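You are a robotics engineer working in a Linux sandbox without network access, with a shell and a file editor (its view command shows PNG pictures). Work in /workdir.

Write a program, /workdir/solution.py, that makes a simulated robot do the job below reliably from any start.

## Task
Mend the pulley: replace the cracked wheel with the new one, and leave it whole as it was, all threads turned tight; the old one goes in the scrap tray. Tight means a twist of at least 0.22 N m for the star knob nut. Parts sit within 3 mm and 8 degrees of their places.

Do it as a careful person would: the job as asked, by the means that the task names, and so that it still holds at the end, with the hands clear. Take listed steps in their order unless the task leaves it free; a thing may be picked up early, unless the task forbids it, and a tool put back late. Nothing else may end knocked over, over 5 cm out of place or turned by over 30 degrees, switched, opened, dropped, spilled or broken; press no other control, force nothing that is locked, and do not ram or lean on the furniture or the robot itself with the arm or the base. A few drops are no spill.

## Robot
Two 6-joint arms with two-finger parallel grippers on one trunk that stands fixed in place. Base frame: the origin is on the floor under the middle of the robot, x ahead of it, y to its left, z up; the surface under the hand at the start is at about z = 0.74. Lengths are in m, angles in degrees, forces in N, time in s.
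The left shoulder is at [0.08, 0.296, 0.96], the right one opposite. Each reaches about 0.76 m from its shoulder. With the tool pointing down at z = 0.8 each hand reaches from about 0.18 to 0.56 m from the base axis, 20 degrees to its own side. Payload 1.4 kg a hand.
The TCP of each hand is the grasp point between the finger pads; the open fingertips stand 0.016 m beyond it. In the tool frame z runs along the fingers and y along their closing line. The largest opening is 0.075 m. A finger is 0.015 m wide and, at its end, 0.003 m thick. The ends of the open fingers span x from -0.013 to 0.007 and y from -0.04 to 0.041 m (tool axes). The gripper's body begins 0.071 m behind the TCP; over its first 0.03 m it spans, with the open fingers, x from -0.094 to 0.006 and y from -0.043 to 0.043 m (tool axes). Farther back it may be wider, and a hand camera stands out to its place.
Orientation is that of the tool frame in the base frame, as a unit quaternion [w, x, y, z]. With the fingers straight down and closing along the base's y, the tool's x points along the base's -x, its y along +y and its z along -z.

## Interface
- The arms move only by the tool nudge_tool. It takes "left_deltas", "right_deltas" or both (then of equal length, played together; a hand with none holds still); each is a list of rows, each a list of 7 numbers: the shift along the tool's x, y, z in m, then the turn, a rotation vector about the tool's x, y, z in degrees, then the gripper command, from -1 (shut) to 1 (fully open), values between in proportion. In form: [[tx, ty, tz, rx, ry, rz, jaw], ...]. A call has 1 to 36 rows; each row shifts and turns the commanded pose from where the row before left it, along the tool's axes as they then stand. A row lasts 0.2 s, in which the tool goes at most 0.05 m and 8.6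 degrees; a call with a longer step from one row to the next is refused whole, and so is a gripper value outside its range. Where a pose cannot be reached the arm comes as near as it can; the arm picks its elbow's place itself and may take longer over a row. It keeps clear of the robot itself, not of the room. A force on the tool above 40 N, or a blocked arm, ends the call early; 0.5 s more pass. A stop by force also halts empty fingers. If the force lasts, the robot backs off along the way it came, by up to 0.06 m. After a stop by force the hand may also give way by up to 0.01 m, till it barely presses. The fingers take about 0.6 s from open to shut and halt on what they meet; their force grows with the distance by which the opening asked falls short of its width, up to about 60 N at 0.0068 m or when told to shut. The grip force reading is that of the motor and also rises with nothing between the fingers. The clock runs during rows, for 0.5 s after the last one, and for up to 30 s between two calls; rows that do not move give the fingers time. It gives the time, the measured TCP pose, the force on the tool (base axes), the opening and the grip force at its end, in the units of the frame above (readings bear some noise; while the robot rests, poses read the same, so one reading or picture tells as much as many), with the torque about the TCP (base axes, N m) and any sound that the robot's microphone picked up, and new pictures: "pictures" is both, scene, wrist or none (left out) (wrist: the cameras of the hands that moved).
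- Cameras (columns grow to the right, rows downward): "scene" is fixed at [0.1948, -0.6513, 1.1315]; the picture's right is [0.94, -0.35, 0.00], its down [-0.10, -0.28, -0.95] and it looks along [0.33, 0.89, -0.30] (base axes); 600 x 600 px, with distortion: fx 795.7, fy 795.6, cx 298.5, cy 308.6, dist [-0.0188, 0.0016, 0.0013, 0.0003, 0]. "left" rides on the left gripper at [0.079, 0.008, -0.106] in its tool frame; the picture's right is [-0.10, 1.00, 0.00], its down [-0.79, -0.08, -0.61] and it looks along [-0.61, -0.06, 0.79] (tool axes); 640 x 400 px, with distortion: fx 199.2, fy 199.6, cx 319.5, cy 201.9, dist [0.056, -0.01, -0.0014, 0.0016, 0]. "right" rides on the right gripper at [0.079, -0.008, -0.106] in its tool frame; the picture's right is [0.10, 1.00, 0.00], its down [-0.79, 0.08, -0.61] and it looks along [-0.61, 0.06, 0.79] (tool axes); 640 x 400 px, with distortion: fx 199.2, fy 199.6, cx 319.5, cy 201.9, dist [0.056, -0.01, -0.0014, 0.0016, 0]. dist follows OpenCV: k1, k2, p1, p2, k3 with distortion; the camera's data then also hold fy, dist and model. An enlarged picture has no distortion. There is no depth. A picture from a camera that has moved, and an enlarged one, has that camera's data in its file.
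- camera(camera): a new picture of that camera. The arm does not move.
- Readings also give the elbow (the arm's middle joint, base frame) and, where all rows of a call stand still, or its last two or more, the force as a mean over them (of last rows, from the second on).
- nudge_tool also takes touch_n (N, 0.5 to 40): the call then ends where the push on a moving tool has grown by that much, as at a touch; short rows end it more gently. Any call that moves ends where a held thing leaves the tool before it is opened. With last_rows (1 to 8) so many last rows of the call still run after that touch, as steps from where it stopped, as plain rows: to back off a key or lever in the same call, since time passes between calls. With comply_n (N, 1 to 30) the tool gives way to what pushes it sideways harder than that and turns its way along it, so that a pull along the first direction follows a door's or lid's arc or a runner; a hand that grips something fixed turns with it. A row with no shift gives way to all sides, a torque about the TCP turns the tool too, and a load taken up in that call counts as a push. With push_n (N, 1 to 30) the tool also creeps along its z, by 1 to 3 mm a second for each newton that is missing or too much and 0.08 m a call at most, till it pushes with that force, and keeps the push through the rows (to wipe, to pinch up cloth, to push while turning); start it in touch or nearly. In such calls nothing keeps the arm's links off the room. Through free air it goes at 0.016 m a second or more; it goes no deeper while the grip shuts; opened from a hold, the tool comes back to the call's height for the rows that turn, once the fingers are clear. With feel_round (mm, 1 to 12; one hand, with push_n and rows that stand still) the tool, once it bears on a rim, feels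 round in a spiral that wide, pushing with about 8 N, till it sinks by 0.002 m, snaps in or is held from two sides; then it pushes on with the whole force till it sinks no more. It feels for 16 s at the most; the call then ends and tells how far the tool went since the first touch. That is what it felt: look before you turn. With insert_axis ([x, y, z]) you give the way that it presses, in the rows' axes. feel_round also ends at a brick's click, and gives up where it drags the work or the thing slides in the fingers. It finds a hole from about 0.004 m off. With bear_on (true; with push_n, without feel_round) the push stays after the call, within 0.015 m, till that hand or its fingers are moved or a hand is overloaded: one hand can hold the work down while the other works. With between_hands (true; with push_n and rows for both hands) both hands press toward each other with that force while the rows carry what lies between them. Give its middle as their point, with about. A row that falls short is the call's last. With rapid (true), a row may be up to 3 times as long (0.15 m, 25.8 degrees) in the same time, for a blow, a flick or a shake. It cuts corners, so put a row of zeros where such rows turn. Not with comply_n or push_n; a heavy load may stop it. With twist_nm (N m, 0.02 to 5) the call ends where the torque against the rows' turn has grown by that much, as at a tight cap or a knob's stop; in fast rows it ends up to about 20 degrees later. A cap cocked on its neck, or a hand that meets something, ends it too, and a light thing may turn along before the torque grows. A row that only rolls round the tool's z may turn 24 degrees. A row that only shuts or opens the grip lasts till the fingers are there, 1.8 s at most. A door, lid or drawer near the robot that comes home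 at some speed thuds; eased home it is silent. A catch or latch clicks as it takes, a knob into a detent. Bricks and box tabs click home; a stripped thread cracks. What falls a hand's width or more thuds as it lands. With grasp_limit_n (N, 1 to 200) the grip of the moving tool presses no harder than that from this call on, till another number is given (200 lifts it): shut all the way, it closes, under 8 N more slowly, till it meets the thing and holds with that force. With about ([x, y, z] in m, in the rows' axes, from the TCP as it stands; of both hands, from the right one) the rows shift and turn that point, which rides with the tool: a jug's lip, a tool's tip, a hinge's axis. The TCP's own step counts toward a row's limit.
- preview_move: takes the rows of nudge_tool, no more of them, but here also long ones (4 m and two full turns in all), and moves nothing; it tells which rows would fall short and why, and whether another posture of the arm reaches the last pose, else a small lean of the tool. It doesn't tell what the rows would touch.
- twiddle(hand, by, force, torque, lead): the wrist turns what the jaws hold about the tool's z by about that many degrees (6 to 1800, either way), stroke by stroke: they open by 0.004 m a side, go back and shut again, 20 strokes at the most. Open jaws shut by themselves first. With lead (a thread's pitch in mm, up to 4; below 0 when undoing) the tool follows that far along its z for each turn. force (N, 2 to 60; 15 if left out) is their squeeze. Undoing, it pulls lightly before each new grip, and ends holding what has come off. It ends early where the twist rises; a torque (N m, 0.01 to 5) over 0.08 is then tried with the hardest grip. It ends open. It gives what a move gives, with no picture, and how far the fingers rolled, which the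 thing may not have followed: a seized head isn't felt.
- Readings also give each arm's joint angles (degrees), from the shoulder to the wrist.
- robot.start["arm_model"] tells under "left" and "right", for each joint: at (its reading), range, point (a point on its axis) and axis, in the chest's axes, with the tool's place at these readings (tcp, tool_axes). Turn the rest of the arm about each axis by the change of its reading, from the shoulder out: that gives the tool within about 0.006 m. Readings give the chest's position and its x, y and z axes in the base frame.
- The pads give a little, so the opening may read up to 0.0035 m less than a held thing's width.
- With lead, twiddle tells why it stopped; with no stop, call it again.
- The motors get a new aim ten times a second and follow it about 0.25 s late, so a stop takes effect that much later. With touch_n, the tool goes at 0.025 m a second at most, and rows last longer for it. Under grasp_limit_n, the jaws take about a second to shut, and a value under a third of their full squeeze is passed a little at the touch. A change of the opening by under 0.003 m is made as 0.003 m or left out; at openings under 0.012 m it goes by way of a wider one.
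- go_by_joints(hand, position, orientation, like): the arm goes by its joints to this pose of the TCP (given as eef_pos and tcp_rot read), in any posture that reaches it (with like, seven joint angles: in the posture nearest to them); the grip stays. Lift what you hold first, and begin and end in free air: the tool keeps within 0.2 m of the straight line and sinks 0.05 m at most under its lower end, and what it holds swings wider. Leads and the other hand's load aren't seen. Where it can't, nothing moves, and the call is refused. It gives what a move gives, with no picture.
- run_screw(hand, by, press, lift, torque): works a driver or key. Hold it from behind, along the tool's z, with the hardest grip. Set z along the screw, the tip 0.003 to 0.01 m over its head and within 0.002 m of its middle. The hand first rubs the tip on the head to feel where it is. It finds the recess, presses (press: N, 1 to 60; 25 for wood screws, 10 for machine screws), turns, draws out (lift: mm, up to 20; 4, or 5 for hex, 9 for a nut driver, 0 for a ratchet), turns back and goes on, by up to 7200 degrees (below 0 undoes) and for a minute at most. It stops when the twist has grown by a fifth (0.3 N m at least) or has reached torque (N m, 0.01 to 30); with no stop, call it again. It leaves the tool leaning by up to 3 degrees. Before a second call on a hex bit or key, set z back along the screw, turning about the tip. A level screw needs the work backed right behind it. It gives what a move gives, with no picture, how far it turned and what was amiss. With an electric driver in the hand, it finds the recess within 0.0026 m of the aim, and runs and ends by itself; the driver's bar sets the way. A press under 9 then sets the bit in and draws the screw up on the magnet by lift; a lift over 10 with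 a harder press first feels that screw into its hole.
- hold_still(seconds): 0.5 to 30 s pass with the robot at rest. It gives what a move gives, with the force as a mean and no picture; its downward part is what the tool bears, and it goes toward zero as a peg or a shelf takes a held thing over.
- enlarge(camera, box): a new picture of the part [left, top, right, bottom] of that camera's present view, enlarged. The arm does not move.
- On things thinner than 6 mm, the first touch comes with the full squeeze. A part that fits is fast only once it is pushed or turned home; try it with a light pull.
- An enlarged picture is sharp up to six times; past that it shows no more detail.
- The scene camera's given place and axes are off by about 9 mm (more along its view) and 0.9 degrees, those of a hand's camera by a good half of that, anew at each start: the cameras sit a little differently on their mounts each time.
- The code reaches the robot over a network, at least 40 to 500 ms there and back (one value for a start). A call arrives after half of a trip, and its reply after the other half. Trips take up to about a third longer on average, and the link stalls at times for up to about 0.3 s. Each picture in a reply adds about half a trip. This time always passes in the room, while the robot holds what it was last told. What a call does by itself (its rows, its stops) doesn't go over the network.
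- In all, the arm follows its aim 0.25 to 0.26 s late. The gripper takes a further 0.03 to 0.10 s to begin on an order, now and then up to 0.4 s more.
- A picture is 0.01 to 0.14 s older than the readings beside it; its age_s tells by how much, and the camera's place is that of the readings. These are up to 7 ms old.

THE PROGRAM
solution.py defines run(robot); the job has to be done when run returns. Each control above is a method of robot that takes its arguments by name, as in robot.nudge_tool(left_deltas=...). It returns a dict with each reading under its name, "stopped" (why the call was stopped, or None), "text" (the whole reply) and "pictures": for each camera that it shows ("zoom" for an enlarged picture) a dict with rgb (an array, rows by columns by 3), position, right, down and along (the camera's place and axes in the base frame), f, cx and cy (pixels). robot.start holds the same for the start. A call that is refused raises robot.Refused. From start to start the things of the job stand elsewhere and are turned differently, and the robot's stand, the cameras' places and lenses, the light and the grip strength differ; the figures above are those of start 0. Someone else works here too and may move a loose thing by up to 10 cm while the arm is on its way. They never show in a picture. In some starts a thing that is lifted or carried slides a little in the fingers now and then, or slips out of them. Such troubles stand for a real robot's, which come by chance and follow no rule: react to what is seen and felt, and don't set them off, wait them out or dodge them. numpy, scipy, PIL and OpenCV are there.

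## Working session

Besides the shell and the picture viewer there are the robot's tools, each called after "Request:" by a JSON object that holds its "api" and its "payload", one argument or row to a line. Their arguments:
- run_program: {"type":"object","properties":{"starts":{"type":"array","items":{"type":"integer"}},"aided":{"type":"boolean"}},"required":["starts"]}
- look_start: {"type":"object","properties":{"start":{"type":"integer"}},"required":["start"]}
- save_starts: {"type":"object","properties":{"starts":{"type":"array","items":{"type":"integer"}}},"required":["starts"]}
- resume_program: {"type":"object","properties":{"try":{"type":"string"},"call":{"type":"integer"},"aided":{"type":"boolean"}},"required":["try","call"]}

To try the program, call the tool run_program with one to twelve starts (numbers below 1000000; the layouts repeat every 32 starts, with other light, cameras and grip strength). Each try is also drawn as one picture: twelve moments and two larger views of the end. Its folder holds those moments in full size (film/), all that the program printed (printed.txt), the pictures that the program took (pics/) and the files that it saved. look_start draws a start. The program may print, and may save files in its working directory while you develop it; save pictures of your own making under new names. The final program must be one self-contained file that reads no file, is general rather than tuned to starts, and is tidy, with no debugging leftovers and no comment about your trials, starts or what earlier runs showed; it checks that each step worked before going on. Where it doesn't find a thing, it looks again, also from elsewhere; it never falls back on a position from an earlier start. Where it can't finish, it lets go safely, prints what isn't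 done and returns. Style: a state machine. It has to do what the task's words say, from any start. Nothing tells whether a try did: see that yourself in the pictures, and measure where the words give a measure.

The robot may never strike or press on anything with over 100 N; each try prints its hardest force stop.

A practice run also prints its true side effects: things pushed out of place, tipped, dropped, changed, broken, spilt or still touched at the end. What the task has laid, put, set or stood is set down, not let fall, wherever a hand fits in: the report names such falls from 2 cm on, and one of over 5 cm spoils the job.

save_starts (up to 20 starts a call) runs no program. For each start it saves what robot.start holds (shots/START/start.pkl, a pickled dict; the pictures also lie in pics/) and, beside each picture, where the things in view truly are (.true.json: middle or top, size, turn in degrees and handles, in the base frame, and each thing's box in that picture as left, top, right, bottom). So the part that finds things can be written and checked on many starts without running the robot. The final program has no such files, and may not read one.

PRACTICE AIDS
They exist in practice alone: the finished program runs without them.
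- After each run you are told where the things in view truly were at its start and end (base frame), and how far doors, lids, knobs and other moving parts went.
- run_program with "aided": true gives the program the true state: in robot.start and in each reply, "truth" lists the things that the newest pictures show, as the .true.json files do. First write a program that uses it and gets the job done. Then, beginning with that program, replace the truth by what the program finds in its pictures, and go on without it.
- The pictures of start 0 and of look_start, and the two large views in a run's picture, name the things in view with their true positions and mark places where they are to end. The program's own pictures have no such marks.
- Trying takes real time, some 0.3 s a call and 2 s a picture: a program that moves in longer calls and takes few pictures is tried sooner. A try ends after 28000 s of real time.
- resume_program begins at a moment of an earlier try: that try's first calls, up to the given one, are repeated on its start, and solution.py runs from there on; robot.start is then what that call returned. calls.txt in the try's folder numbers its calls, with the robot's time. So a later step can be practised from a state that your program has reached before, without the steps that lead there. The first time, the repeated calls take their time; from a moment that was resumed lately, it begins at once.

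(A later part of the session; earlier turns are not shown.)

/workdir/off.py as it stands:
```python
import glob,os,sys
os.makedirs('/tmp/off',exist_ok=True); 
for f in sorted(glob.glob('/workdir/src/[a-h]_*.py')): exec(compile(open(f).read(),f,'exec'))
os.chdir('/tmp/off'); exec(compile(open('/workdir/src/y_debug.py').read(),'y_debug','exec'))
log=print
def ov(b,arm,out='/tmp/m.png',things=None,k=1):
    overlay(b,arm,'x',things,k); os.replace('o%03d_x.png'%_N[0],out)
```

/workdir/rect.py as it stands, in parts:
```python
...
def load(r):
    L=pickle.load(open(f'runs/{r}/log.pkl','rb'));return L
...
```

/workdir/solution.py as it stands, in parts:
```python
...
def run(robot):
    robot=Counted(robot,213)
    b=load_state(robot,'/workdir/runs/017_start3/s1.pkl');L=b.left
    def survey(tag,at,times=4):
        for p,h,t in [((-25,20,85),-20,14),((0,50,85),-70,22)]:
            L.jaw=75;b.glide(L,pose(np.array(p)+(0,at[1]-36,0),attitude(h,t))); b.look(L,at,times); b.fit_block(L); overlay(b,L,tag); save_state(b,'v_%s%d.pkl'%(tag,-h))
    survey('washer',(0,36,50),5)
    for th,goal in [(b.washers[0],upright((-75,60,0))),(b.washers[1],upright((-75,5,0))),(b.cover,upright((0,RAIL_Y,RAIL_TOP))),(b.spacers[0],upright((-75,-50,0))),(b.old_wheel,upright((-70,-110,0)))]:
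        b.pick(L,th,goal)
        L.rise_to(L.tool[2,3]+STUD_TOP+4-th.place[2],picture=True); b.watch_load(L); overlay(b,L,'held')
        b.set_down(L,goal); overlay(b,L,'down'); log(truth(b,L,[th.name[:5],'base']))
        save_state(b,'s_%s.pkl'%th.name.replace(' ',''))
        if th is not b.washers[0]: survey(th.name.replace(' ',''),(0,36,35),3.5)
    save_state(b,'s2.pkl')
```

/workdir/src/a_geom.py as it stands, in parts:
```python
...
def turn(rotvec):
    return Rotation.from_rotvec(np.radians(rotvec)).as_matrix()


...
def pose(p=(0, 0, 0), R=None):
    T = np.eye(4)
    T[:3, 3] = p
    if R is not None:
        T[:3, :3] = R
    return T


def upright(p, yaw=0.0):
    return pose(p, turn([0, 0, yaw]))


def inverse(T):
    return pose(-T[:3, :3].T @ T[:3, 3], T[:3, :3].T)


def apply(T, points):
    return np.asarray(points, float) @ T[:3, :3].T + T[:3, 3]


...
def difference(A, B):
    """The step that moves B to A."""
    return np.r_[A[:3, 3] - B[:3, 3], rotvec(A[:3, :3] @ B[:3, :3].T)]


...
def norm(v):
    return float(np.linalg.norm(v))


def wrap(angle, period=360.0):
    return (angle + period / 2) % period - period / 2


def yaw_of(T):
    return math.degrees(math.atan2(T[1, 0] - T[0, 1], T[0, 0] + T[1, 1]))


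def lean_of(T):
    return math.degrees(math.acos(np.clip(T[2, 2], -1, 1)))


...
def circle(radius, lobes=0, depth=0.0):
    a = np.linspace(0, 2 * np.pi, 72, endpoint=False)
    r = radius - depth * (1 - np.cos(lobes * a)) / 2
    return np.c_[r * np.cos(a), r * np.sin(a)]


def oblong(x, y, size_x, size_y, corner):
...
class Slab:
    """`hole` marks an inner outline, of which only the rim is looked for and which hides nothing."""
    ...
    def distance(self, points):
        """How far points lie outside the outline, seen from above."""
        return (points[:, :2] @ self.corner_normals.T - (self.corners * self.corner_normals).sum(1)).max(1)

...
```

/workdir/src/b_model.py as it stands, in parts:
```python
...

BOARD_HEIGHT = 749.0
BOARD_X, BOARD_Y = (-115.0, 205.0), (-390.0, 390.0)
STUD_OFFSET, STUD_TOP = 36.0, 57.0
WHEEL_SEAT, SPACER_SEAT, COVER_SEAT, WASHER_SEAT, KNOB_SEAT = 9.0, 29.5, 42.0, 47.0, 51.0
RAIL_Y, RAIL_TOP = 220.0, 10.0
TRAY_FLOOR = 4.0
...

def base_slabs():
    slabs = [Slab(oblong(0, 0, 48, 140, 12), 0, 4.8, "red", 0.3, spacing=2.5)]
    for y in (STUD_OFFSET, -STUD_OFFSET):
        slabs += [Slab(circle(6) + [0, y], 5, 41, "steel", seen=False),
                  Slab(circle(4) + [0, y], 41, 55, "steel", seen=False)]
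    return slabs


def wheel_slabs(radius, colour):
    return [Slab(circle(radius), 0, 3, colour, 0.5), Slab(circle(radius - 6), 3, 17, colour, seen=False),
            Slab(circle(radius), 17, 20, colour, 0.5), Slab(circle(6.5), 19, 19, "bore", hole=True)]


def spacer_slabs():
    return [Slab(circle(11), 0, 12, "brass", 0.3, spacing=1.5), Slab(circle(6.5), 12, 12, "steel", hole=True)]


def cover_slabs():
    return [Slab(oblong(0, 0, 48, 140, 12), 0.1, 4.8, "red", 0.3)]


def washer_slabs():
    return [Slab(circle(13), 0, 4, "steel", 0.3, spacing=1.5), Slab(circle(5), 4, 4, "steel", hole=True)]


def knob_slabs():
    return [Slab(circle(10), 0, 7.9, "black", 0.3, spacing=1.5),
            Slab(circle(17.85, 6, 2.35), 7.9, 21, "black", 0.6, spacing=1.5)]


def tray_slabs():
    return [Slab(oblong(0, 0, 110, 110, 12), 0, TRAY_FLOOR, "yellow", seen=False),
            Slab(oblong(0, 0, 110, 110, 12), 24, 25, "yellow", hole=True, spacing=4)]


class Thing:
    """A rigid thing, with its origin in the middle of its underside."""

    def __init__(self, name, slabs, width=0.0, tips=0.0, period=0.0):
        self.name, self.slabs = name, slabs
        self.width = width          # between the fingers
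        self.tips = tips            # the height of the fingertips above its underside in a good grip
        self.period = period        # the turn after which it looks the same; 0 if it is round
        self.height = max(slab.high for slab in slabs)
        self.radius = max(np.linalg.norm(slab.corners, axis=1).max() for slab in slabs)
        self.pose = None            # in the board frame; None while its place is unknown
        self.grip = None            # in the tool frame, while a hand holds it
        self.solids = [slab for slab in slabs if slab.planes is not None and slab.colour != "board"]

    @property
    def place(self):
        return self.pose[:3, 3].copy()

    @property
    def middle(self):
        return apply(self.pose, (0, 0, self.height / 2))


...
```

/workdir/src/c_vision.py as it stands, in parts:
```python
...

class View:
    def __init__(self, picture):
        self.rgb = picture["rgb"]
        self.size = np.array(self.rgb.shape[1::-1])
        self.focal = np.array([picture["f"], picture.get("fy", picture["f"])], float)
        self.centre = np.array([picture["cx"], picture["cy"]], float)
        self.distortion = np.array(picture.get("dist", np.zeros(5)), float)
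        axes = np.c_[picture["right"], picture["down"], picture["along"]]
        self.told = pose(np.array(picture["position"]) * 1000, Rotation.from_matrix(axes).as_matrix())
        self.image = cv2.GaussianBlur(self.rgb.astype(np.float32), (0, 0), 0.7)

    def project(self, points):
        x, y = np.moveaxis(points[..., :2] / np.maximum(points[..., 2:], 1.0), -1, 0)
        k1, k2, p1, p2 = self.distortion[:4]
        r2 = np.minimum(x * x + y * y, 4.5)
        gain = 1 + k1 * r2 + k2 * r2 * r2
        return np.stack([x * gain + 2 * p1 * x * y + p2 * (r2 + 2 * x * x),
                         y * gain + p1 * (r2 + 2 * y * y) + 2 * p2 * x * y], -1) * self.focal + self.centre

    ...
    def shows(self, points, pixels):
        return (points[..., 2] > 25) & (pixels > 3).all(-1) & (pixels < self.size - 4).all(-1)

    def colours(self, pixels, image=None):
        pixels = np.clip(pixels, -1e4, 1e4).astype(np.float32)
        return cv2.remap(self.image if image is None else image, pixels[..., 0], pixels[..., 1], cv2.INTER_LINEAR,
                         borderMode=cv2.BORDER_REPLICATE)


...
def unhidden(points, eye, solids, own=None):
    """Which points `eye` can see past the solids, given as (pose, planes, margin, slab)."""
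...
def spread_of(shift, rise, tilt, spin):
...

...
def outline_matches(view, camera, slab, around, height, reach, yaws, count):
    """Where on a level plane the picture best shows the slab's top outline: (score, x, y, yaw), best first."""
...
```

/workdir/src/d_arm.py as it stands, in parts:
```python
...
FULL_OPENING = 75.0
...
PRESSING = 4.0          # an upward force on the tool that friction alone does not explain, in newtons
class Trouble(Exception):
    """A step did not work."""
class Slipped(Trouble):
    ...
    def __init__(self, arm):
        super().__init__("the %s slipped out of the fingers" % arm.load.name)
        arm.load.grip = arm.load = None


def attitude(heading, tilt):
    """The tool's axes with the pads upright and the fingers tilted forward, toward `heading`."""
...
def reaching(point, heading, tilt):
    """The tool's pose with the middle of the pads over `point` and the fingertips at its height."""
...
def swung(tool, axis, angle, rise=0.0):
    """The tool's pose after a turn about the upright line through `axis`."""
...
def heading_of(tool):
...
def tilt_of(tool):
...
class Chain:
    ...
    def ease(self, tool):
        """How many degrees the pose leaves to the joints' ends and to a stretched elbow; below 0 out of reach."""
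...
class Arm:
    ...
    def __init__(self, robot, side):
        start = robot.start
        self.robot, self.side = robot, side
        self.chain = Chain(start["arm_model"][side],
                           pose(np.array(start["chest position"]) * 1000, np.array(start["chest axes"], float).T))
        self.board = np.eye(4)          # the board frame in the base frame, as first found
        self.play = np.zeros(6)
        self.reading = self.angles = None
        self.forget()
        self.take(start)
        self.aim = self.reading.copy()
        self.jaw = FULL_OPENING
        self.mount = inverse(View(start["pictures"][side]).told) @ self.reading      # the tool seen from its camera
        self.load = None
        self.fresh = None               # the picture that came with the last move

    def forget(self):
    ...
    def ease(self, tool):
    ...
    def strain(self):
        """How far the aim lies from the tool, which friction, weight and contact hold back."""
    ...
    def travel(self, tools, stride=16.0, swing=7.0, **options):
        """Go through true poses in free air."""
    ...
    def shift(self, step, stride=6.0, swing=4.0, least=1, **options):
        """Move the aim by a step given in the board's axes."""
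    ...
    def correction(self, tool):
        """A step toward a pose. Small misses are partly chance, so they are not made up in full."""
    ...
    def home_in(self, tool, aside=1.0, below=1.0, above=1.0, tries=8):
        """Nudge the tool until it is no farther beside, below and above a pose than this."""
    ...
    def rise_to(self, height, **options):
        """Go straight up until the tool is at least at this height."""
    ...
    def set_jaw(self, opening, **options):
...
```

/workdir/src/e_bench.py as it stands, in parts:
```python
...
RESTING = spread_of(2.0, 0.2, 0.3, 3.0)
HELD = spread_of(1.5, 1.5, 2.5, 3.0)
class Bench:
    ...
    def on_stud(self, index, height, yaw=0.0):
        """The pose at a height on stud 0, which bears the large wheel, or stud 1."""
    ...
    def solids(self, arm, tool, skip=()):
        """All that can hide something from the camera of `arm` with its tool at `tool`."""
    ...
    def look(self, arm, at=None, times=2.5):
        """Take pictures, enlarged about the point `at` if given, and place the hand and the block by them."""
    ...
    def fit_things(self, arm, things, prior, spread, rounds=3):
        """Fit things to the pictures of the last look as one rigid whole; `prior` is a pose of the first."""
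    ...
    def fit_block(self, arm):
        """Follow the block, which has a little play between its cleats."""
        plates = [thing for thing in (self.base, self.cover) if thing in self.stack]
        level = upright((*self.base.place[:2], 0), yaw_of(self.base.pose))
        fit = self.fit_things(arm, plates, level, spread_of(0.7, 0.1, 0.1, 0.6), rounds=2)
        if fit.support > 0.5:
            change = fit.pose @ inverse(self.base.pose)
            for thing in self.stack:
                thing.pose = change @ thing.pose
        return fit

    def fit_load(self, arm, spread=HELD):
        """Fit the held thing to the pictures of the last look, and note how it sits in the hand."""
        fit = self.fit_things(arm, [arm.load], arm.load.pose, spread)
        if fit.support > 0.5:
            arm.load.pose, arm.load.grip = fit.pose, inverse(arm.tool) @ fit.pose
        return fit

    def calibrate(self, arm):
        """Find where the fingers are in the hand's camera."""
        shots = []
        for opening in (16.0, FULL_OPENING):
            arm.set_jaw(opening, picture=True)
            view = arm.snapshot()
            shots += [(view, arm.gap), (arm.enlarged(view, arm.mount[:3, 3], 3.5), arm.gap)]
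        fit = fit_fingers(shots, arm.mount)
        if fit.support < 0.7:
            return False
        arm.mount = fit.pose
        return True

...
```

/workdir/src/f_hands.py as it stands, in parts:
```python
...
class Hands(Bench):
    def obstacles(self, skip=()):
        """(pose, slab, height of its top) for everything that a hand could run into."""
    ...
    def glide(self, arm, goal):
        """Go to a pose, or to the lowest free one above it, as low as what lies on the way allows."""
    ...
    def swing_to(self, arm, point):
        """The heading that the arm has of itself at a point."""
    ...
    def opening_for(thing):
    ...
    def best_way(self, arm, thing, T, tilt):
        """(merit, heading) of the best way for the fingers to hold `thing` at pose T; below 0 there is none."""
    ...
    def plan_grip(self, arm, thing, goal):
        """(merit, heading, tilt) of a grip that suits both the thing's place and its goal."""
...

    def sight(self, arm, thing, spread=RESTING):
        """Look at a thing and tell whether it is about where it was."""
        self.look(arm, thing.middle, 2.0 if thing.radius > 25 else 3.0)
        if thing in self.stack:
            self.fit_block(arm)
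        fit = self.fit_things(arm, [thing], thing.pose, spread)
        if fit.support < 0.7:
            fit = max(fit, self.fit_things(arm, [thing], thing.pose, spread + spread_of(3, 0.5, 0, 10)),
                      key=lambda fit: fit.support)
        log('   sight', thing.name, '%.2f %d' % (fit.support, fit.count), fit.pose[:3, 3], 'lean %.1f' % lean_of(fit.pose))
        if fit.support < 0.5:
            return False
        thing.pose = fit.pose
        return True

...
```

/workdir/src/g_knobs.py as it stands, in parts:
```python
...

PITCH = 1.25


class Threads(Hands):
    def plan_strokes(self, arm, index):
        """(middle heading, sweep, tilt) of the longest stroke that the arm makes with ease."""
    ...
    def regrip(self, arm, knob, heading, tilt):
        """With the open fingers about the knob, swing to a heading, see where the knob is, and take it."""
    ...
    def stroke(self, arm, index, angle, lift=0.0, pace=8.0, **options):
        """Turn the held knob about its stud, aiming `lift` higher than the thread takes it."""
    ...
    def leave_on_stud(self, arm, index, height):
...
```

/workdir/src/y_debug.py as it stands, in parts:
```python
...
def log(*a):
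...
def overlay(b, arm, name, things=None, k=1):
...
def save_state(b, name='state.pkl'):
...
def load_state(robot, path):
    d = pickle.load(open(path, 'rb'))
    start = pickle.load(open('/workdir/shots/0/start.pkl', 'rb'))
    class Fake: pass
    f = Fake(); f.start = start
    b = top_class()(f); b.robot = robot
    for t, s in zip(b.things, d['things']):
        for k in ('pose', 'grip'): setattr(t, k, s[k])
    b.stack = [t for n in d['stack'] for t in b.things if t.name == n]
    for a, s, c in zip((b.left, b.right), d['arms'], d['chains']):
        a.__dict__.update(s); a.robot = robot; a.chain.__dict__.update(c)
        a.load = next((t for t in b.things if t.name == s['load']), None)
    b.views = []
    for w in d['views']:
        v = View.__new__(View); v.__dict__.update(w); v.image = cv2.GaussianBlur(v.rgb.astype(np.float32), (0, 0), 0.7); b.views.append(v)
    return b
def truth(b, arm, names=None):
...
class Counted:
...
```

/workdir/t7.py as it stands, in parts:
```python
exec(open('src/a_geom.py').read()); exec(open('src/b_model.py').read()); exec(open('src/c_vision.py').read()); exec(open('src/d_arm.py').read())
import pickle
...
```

View /tmp/m.png

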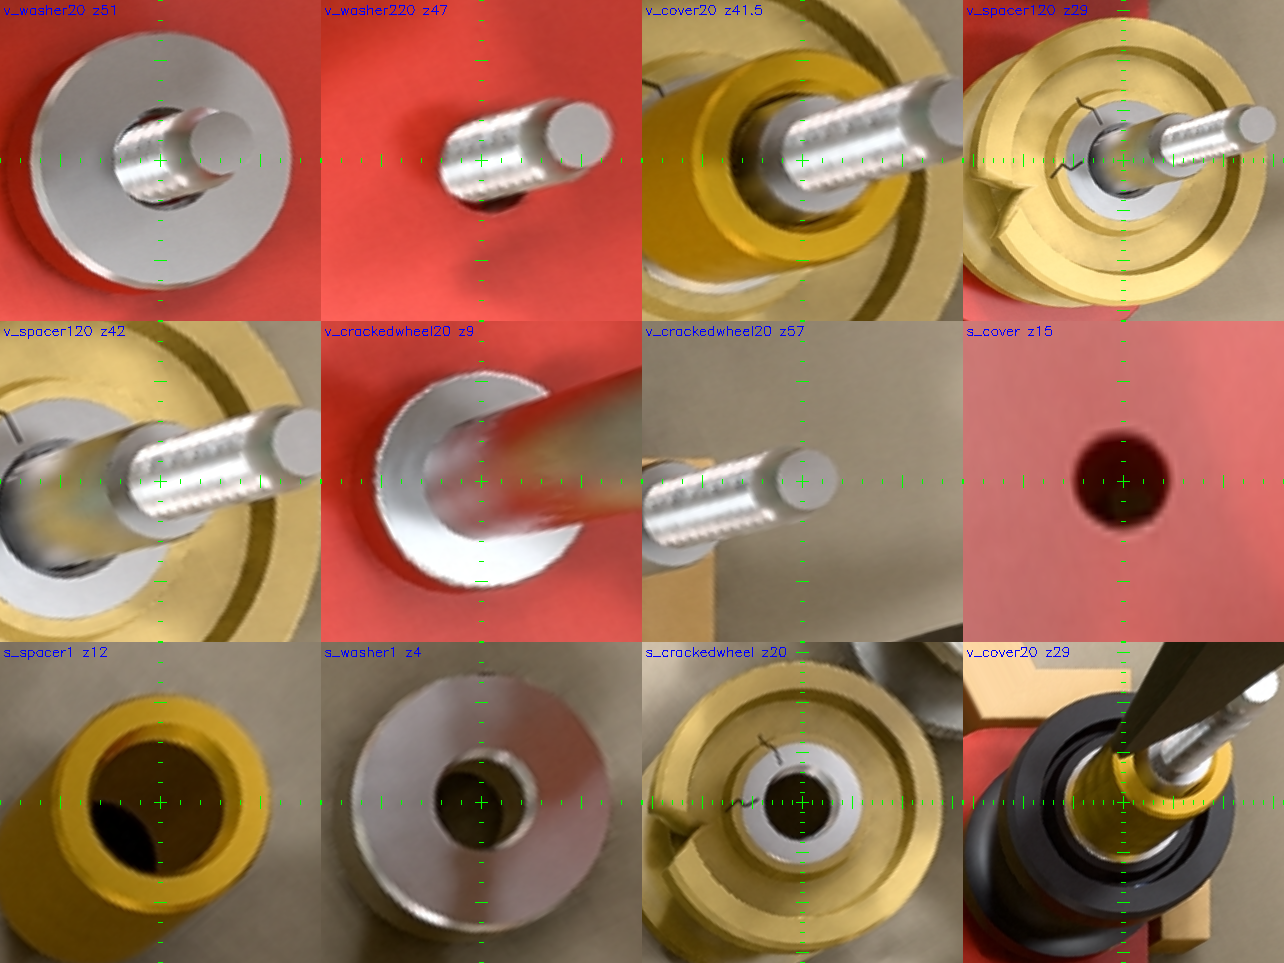

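```bash
cd /workdir
python3 - <<'EOF'
s=open('src/b_model.py').read()
a=s.index('def base_slabs'); b=s.index('class Thing')
s=s[:a]+'''def base_slabs():
    slabs = [Slab(oblong(0, 0, 48, 140, 12), 0, 4.8, "red", 0.3, spacing=2.5)]
    for y in (STUD_OFFSET, -STUD_OFFSET):
        slabs += [Slab(circle(11) + [0, y], 4.8, 9, "steel", 0.3), Slab(circle(6) + [0, y], 9, 41.5, "steel", seen=False),
                  Slab(circle(3.9) + [0, y], 41.5, STUD_TOP, "steel", 1.2)]
    return slabs


def wheel_slabs(radius, colour):
    return [Slab(circle(radius), 0, 3, colour, 0.5), Slab(circle(radius - 6), 3, 17, colour, seen=False),
            Slab(circle(6.7), 19, 19, "bore", hole=True), Slab(circle(radius), 17, 20, colour, 0.5)]


def spacer_slabs():
    return [Slab(circle(6.7), 11, 11, "bore", hole=True), Slab(circle(11), 0, 12, "brass", 0.5, spacing=1.5)]


def cover_slabs():
    holes = [Slab(circle(5) + [0, y], 4.8, 4.8, "steel", hole=True) for y in (STUD_OFFSET, -STUD_OFFSET)]
    return holes + [Slab(oblong(0, 0, 48, 140, 12), 0.1, 4.8, "red", 0.3)]


def washer_slabs():
    return [Slab(circle(5.1), 3.8, 3.8, "steel", hole=True), Slab(circle(13), 0, 4, "steel", 0.3, spacing=1.5)]


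def knob_slabs():
    return [Slab(circle(10), 0, 7.9, "black", 0.3, spacing=1.5),
            Slab(circle(17.85, 6, 2.35), 7.9, 21, "black", 0.6, spacing=1.5)]


def tray_slabs():
    walls = [Slab(oblong(53.5 * x, 53.5 * y, 110 - 107 * abs(x), 110 - 107 * abs(y), 0.01), 0, 25, "yellow", seen=False)
             for x, y in ((1, 0), (-1, 0), (0, 1), (0, -1))]
    return walls + [Slab(oblong(0, 0, 110, 110, 12), 0, TRAY_FLOOR, "yellow", seen=False),
                    Slab(oblong(0, 0, 110, 110, 12), 25, 25, "yellow", hole=True, spacing=4)]


'''+s[b:]
s=s.replace('''"""A rigid thing, with its origin in the middle of its underside."""''','''"""A rigid thing, with its origin in the middle of its underside. Its last slab is its top."""''')
s=s.replace('''        self.solids = [''','''        self.lost = False           # whether it has to be looked for
        self.solids = [''')
open('src/b_model.py','w').write(s)

s=open('src/d_arm.py').read()
s=s.replace("        arm.load.grip = arm.load = None","        arm.load.lost = True\n        arm.load.grip = arm.load = None")
open('src/d_arm.py','w').write(s)

s=open('src/c_vision.py').read()
s=s.replace('''

class View:''','''
# The ranges of green / red and of blue / red that a face of each colour shows.
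HUES = {"red": ((0, 0.7), (0, 0.7)), "white": ((0.8, 1.3), (0.68, 1.5)), "olive": ((0.65, 1.1), (0, 0.66)),
        "yellow": ((0.55, 1.1), (0, 0.55)), "brass": ((0.5, 1.1), (0, 0.7))}


class View:''')
open('src/c_vision.py','w').write(s)

s=open('src/e_bench.py').read()
s=s.replace('''            change = fit.pose @ inverse(self.base.pose)
            for thing in self.stack:
                thing.pose = change @ thing.pose
''','''            change = fit.pose @ inverse(self.base.pose)
            for thing in self.stack:
                thing.pose = fit.pose if thing is self.base else change @ thing.pose
''')
s=s.replace('''    def calibrate(self''','''    def floor_at(self, xy):
        """The height of what a thing would stand on here."""
        if self.tray.pose is not None and np.abs(apply(inverse(self.tray.pose), (*xy, 0))[:2]).max() < 50:
            return self.tray.place[2] + TRAY_FLOOR
        return 0.0 if BOARD_X[0] < xy[0] < BOARD_X[1] and BOARD_Y[0] < xy[1] < BOARD_Y[1] else TABLE

    def has_its_colour(self, arm, thing, T):
        top, view, camera = thing.slabs[-1], self.views[0], arm.camera
        points = apply(T, np.c_[top.points * 0.85, np.full(len(top.points), top.high)])
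        local = apply(inverse(camera), points)
        pixels = view.project(local)
        seen = view.shows(local, pixels) & unhidden(points, camera[:3, 3], self.solids(arm, arm.tool, skip=[thing]))
        if seen.mean() < 0.3:
            return False
        red, green, blue = np.median(view.colours(pixels[seen][None])[0], axis=0) + 1
        log('      colour', thing.name, red, green, blue)
        if top.colour not in HUES:
            return top.colour != "black" or red < 150
        return all(low < value / red < high for value, (low, high) in zip((green, blue), HUES[top.colour]))

    def spot(self, arm, thing, around, reach):
        """Search the pictures of the last look for a thing that stands within `reach` of a point."""
        yaws = np.arange(0, thing.period, 240 / thing.radius) if thing.period else [0.0]
        others = [other for other in self.things[2:] if other.pose is not None and not other.lost
                  and other not in (thing, self.tray)]
        best = None
        for view in self.views:
            for score, x, y, yaw in outline_matches(view, arm.camera, thing.slabs[-1], around, thing.height, reach, yaws, 4):
                floor = self.floor_at((x, y)) if thing is not self.tray else 0.0
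                prior = upright((x, y, floor), yaw)
                if any(norm(other.place[:2] - (x, y)) < 12 for other in others) or not self.has_its_colour(arm, thing, prior):
                    continue
                fit = self.fit_things(arm, [thing], prior, spread_of(3.0, 0.5, 0.3, 6.0), rounds=4)
                log('      candidate', thing.name, '%.2f' % score, (x, y, yaw), '%.2f %d' % (fit.support, fit.count), fit.pose[:3, 3])
                if fit.support > 0.6 and fit.count > 40 and (best is None or fit.support > best.support):
                    best = fit
        if best is not None:
            thing.pose, thing.lost = best.pose, False
        return best is not None

    def calibrate(self''')
open('src/e_bench.py','w').write(s)
s=open('src/b_model.py').read()
s=s.replace("BOARD_HEIGHT = 749.0\n","BOARD_HEIGHT, TABLE = 749.0, -9.0\n")
open('src/b_model.py','w').write(s)

s=open('src/f_hands.py').read()
a=s.index('    def sight(')
s=s[:a]+'''    def free_spot(self, thing, near, arms):
        """A pose on the bare board that all these arms reach, as close as can be to a point."""
        xs, ys = np.meshgrid(np.arange(BOARD_X[0] + thing.radius + 16, 100, 10), np.arange(-330, 331, 10))
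        spots = np.c_[xs.ravel(), ys.ravel(), np.zeros(xs.size)]
        rest = (pose((0, RAIL_Y, 0)), self.cover.slabs[-1], RAIL_TOP)
        room = np.min([slab.distance(apply(inverse(T), spots)) for T, slab, _ in self.obstacles([thing]) + [rest]], axis=0)
        spots = spots[room > thing.radius + 24]
        costs = np.linalg.norm(spots[:, :2] - near[:2], axis=1) + 2 * np.maximum(spots[:, 0] + 60, 0)
        tried = []
        for spot in spots[np.argsort(costs)]:
            if all(norm(spot - other) > 25 for other in tried):
                tried.append(spot)
                if all(self.best_way(arm, thing, pose(spot), 26)[0] > 6 for arm in arms):
                    return pose(spot)
        raise Trouble("there is no room for the %s" % thing.name)

    def park(self, arm):
        """Take a hand up and away to its own side."""
        if arm.parked:
            return
        arm.rise_to(140)
        rest = pose((200, 380 if arm is self.left else -380, 960), attitude(0, 0))
        arm.parked = not arm.travel([inverse(arm.board) @ rest], stride=28)

    def use(self, arm):
        """Give the board to one arm."""
        self.park(self.right if arm is self.left else self.left)
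        arm.parked = False
        return arm

    def overlook(self, arm, point):
        """Look down on a point from high enough to see well around it."""
        heading = self.swing_to(arm, point)
        for back in range(50, 400, 25):
            for tilt in (10, 16, 22, 28):
                tool = pose(np.r_[point[:2], 160] - turn([0, 0, heading]) @ (back, 0, 0), attitude(heading, tilt))
                if arm.ease(tool) > 8:
                    if arm.jaw != FULL_OPENING and arm.load is None:
                        arm.set_jaw(FULL_OPENING)
                    self.glide(arm, tool)
                    return self.look(arm, np.r_[point[:2], 0], 1.7)
        raise Trouble("the %s hand cannot look there" % arm.side)

    def find(self, thing):
        """Look for a thing about where it was, then all over the board, with either hand."""
        points = [np.array([20.0, y]) for y in (-240, -80, 80, 240)]
        if thing.pose is not None:
            points = [thing.place[:2]] + sorted(points, key=lambda point: norm(point - thing.place[:2]))
        for point in points:
            for arm in sorted((self.left, self.right), key=lambda arm: abs(self.swing_to(arm, (*point, 0))) + 25 * arm.parked):
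                self.overlook(self.use(arm), np.r_[point, 0])
                if self.spot(arm, thing, point, 150):
                    return
        raise Trouble("the %s is nowhere to be seen" % thing.name)

    def sight(self, arm, thing, spread=RESTING):
        """Look at a thing and tell whether it is about where it was."""
        self.look(arm, thing.middle, min(3.0, 75 / thing.radius))
        if thing in self.stack:
            self.fit_block(arm)
        fit = self.fit_things(arm, [thing], thing.pose, spread)
        if fit.support < 0.7:
            fit = max(fit, self.fit_things(arm, [thing], thing.pose, spread + spread_of(3, 0.5, 0, 10)),
                      key=lambda fit: fit.support)
        log('   sight', thing.name, '%.2f %d' % (fit.support, fit.count), fit.pose[:3, 3], 'lean %.1f' % lean_of(fit.pose))
        if fit.support < 0.5:
            return False
        thing.pose = fit.pose
        return True

    def expect(self, arm, thing, spread=RESTING):
        if not self.sight(arm, thing, spread):
            thing.lost = True
            raise Trouble("the %s is not where it should be" % thing.name)

    def pick(self, arm, thing, goal):
        """Take a thing in the fingers, in a grip that suits its goal, and lift it clear."""
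        merit, heading, tilt = self.plan_grip(arm, thing, goal)
        log('pick', thing.name, arm.side, 'merit %.1f heading %.0f tilt %d' % (merit, heading, tilt))
        if merit < 0:
            raise Trouble("the %s cannot be reached" % thing.name)

        def grip(above=0.0):
            way = heading + wrap(yaw_of(thing.pose) + 90 - heading, 180) if thing is self.cover else heading
            return reaching(thing.place + (0, 0, thing.tips + above), way, tilt)
        if arm.jaw != self.opening_for(thing):
            arm.set_jaw(self.opening_for(thing))
        over = thing.height - thing.tips
        self.glide(arm, grip(over + 22))
        for above in (over + 3, 1.5):
            self.expect(arm, thing)
            arm.home_in(grip(above), 1.5, 3.0, 2.0)
        self.expect(arm, thing)
        arm.home_in(grip(), 1.2, 1.5, 0.8)
        log('   at', difference(arm.tool, grip()), 'F', arm.force)
        on_block = thing in self.stack
        self.close_on(arm, thing)
        if not arm.rise_to(arm.tool[2, 3] + (STUD_TOP + 4 - thing.place[2] if on_block else 8), picture=True):
            raise Trouble("the %s does not lift" % thing.name)
        self.watch_load(arm)

    def close_on(self, arm, thing):
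        arm.set_jaw(0)
        log('   gap %.1f' % arm.gap)
        if not thing.width - 5 < arm.gap < thing.width + 2.5:
            arm.set_jaw(self.opening_for(thing))
            raise Trouble("the fingers missed the %s" % thing.name)
        thing.grip, arm.load = inverse(arm.tool) @ thing.pose, thing
        thing.grip[1, 3] = 0.0
        if thing in self.stack:
            self.stack.remove(thing)

    def let_go(self, arm):
        thing, arm.load = arm.load, None
        thing.grip = None
        arm.set_jaw(self.opening_for(thing))

    def holding_at(self, arm, T, heading):
        """The tool's pose that puts its load at T. A round load is turned to suit the heading."""
        tool = T @ inverse(arm.load.grip)
        turned = wrap(heading - heading_of(tool))
        return swung(tool, T[:3, 3], 180 * round(turned / 180) if arm.load is self.cover else turned)

    def watch_load(self, arm):
        """Look at how the load sits in the fingers."""
        self.look(arm, arm.load.middle, 1.6 if arm.load is self.cover else 2.5)
        before = arm.load.pose
        fit = self.fit_load(arm)
        if fit.support < 0.65:
            fit = self.fit_load(arm, spread_of(5, 5, 10, 10), better=fit.support)
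        log('   load', '%.2f %d' % (fit.support, fit.count), fit.pose[:3, 3], 'change', difference(fit.pose, before))
        return fit.support > 0.5

    @staticmethod
    def bearing(arm):
        """Whether the hand presses on something below it."""
        return arm.force[2] > PRESSING or arm.strain[2] < -14

    def press_down(self, arm, goal, heading):
        """Lower the load until it bears on something. Tells how high above the goal that is."""
        for _ in range(16):
            tool = self.holding_at(arm, goal, heading)
            above = arm.tool[2, 3] - tool[2, 3]
            if self.bearing(arm) or (above < 0.3 and arm.force[2] > 2) or above < -3:
                break
            step = arm.correction(tool)
            step[2] = -np.clip(above + 1.5, 3, 8)
            arm.shift(step, stride=4)
            log('   down', arm.load.place, 'F', arm.force, 'strain', arm.strain[:3])
        return arm.load.place[2] - goal[2, 3]

    def set_down(self, arm, goal):
        """Put the load down at a pose, and see that it stands there."""
        thing = arm.load
        _, heading = self.best_way(arm, thing, goal, tilt_of(arm.tool))
        self.glide(arm, self.holding_at(arm, goal, heading))
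        self.watch_load(arm)
        if self.press_down(arm, goal, heading) > 4:
            raise Trouble("something is in the way of the %s" % thing.name)
        self.let_go(arm)
        thing.pose = upright((*thing.place[:2], goal[2, 3]), yaw_of(thing.pose))
        arm.rise_to(goal[2, 3] + thing.height + 30, picture=True)
        self.expect(arm, thing)

    def line_up(self, arm, goal, heading):
        """Hold the load just over the studs' tips. `goal(height)` gives its pose at a height on the block."""
        self.glide(arm, self.holding_at(arm, goal(STUD_TOP + 12), heading))
        for height, aside in ((STUD_TOP + 7, 2.0), (STUD_TOP + 3, 1.0)):
            self.watch_load(arm)
            self.fit_block(arm)
            arm.home_in(self.holding_at(arm, goal(height), heading), aside, 2.0, 2.0)

    def feel_on(self, arm, goal, heading, seat):
        """Lower the load along the studs; where it is held up, see how far it is off and shift it."""
        for _ in range(6):
            above = self.press_down(arm, goal(seat), heading)
            if above < 1.5 and seat < STUD_TOP - 3:
                return True
            self.watch_load(arm)
            self.fit_block(arm)
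            tool = self.holding_at(arm, goal(seat), heading)
            miss = difference(tool, arm.tool)
            log('   held up %.1f' % above, 'miss', miss)
            if miss[2] > -1.2 and norm(miss[:2]) < 1.0:
                return True
            step = arm.correction(tool)
            step[2] = 1.0
            arm.shift(step)
        return False

    def slip_on(self, arm, goal, seat):
        """Put the load on the block, down to its seat, and see that it sits there."""
        thing = arm.load
        _, heading = self.best_way(arm, thing, goal(seat), tilt_of(arm.tool))
        for _ in range(3):
            self.line_up(arm, goal, heading)
            if self.feel_on(arm, goal, heading, seat):
                break
        else:
            raise Trouble("the %s does not go on" % thing.name)
        self.let_go(arm)
        thing.pose = goal(seat)
        self.stack.append(thing)
        arm.rise_to(STUD_TOP + 28, picture=True)
        self.expect(arm, thing, spread_of(0.7, 2.0, 2.0, 1.0))
        miss = difference(thing.pose, goal(seat))
        log('   seated', miss)
        if norm(miss[:2]) > 2.5 or abs(miss[2]) > 1.8 or lean_of(thing.pose) > 4:
            raise Trouble("the %s does not sit right" % thing.name)
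        thing.pose = upright((*thing.place[:2], seat), yaw_of(thing.pose))
'''
open('src/f_hands.py','w').write(s)
s=open('src/e_bench.py').read()
s=s.replace('''    def fit_load(self, arm, spread=HELD):''','''    def fit_load(self, arm, spread=HELD, better=0.5):''')
s=s.replace('''arm.load.pose, spread)
        if fit.support > 0.5:''','''arm.load.pose, spread)
        if fit.support > max(better, 0.5):''')
open('src/e_bench.py','w').write(s)
s=open('src/d_arm.py').read()
s=s.replace("        self.load = None\n        self.fresh","        self.load = None\n        self.parked = False\n        self.fresh")
open('src/d_arm.py','w').write(s)

s=open('src/g_knobs.py').read()
s+='''
    def start_thread(self, arm, index):
        """Set the held knob on its stud and turn it until the thread holds it."""
        knob = arm.load
        middle, sweep, _ = self.plan_strokes(arm, index)

        def goal(height):
            return self.on_stud(index, height)
        for _ in range(6):
            self.line_up(arm, goal, middle + sweep / 2)
            if not self.feel_on(arm, goal, middle + sweep / 2, STUD_TOP - 1):
                continue
            _, stopped = self.stroke(arm, index, -sweep, twist_nm=0.25)
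            level = arm.tool[2, 3]
            arm.shift([0, 0, 7 - arm.strain[2], 0, 0, 0], least=3, picture=True)
            self.watch_load(arm)
            self.fit_block(arm)
            miss = difference(knob.pose, goal(STUD_TOP - 1))
            log('   tug %.1f' % (arm.tool[2, 3] - level), arm.force, miss)
            if not stopped and norm(miss[:2]) < 1.5 and miss[2] < 1.5:
                arm.shift([0, 0, -7, 0, 0, 0])
                return self.leave_on_stud(arm, index, STUD_TOP - 1.5)
        raise Trouble("the %s does not take the thread" % knob.name)

    def twist(self, arm, index):
        """The torque about the stud with which the hand drives the knob home, joint friction included."""
        lever = (arm.tool[:3, 3] - self.on_stud(index, 0)[:3, 3]) @ arm.board[:3, :3].T / 1000
        return arm.torque[2] + np.cross(lever, arm.force)[2]

    def screw_down(self, arm, index):
        """Run a knob down its thread and turn it tight."""
        knob = self.knobs[index]
        middle, sweep, tilt = self.plan_strokes(arm, index)
        idle = [0.1]
        for _ in range(2400 // sweep):
            self.regrip(arm, knob, middle + sweep / 2, tilt)
            height = knob.place[2]
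            turned, stopped = self.stroke(arm, index, -sweep, pace=4.0 if height < KNOB_SEAT + 1.3 else 8.0, twist_nm=0.25)
            height += turned / 360 * PITCH
            if not stopped and height > KNOB_SEAT + 1:
                idle.append(self.twist(arm, index))
            self.leave_on_stud(arm, index, height)
            if stopped and height < KNOB_SEAT + 1.2:
                self.regrip(arm, knob, middle + 25, tilt)
                tight = self.tighten(arm, index, np.median(idle))
                self.leave_on_stud(arm, index, KNOB_SEAT)
                if tight:
                    return
        raise Trouble("the %s does not come tight" % knob.name)

    def tighten(self, arm, index, idle):
        """Turn on in small steps until the twist is well over the least that counts as tight."""
        twists = [0.0, 0.0]
        for _ in range(24):
            self.stroke(arm, index, -2.0)
            twists.append(self.twist(arm, index) - idle)
            log('      twist %.2f idle %.2f' % (twists[-1], idle))
            if min(twists[-3:]) > 1.5 * TIGHT and np.mean(twists[-3:]) > 1.9 * TIGHT:
                return True
        return False
'''
s=s.replace("PITCH = 1.25\n","PITCH = 1.25\nTIGHT = 0.22            # in newton metres\n")
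open('src/g_knobs.py','w').write(s)
s=open('src/y_debug.py').read()
s=s.replace("for k in ('pose', 'grip'): setattr(t, k, s[k])","for k in ('pose', 'grip', 'lost'): setattr(t, k, s.get(k))")
open('src/y_debug.py','w').write(s)
EOF
cat > exp.py <<'EOF'
@guarded
def run(robot):
    robot=Counted(robot,377)
    b=load_state(robot,'/workdir/runs/018_start3/s2.pkl');L=b.left;R=b.right
    b.base.pose=upright((-1,0,0));b.small_wheel.pose=b.on_stud(1,WHEEL_SEAT);b.spacers[1].pose=b.on_stud(1,SPACER_SEAT)
    b.old_wheel.pose=upright((-69.6,-111.1,0)); R.parked=True
    b.overlook(L,np.array([20,-220,0.]))
    log('wheel',b.spot(L,b.new_wheel,(20,-220),150),'tray',b.spot(L,b.tray,(20,-220),150)); overlay(b,L,'over'); save_state(b,'over.pkl')
    on=lambda i:(lambda h:b.on_stud(i,h))
    for th,goal,seat in [(b.new_wheel,on(0),WHEEL_SEAT),(b.spacers[0],on(0),SPACER_SEAT),(b.cover,lambda h:b.base.pose@pose((0,0,h)),COVER_SEAT),(b.washers[0],on(0),WASHER_SEAT),(b.washers[1],on(1),WASHER_SEAT)]:
        b.pick(L,th,goal(seat)); overlay(b,L,'held')
        b.slip_on(L,goal,seat); overlay(b,L,'on'); log(truth(b,L,[th.name[:5],'base']))
        save_state(b,'s_%s.pkl'%th.name.replace(' ',''))
    for i in (0,1):
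        b.pick(L,b.knobs[i],b.on_stud(i,56)); save_state(b,'kp%d.pkl'%i)
        b.start_thread(L,i); b.screw_down(L,i); L.shift(np.zeros(6),picture=True); log(truth(b,L,['knob']))
        save_state(b,'kt%d.pkl'%i)
    b.park(L)
EOF
./build.sh exp.py
```

```text
(no output)
```

Request:
{"api": "resume_program", "payload": {
  "try": "018_start3",
  "call": 377,
  "aided": true
}}

```text
start 3: the program ran to its end; ended at 673 s after 20 calls; force stops 0; side effects: pb wheel is still touched; picture: runs/019_start3/film.png
truly, at the start (base frame, m): small black wheel middle [0.505, 0.034, 0.768], turned -90.0 degrees; new wheel middle [0.485, -0.095, 0.759], turned -90.0 degrees; pulley block cover middle [0.505, 0.07, 0.793], turned -90.0 degrees; thick washer middle [0.505, 0.106, 0.798], turned -90.0 degrees; thick washer middle [0.505, 0.034, 0.798], turned -90.0 degrees; star knob nut middle [0.505, 0.106, 0.81], turned -90.0 degrees; star knob nut middle [0.505, 0.034, 0.81], turned -90.0 degrees; cracked wheel middle [0.505, 0.106, 0.768], turned -90.0 degrees; scrap top [0.515, -0.22, 0.753], turned -90.0 degrees; pulley block base middle [0.505, 0.07, 0.778], turned -90.0 degrees; scrap tray middle [0.515, -0.22, 0.761], turned -90.0 degrees; pulley project board middle [0.55, 0.07, 0.749], turned -90.0 degrees
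truly, at the end (base frame, m): small black wheel middle [0.504, 0.034, 0.768], turned -90.0 degrees; new wheel middle [0.487, -0.096, 0.775], turned -90.0 degrees; pulley block cover middle [0.505, 0.289, 0.761], turned -90.0 degrees; brass spacer middle [0.429, 0.022, 0.755], turned -106.0 degrees; thick washer middle [0.43, 0.13, 0.751], turned -97.0 degrees; brass spacer middle [0.504, 0.034, 0.784], turned -90.0 degrees; thick washer middle [0.428, 0.077, 0.751], turned -91.0 degrees; star knob nut middle [0.43, 0.241, 0.759], turned -26.0 degrees; star knob nut middle [0.426, 0.187, 0.759], turned -38.0 degrees; cracked wheel middle [0.435, -0.041, 0.759], turned -86.0 degrees; scrap top [0.515, -0.22, 0.753], turned -90.0 degrees; scrap tray middle [0.515, -0.22, 0.761], turned -90.0 degrees; pulley block base middle [0.504, 0.07, 0.778], turned -90.0 degrees; pulley project board middle [0.55, 0.07, 0.749], turned -90.0 degrees; pulley block leaflet middle [0.846, 0.038, 0.873], turned -90.0 degrees
EXC LinAlgError('Singular matrix')
```

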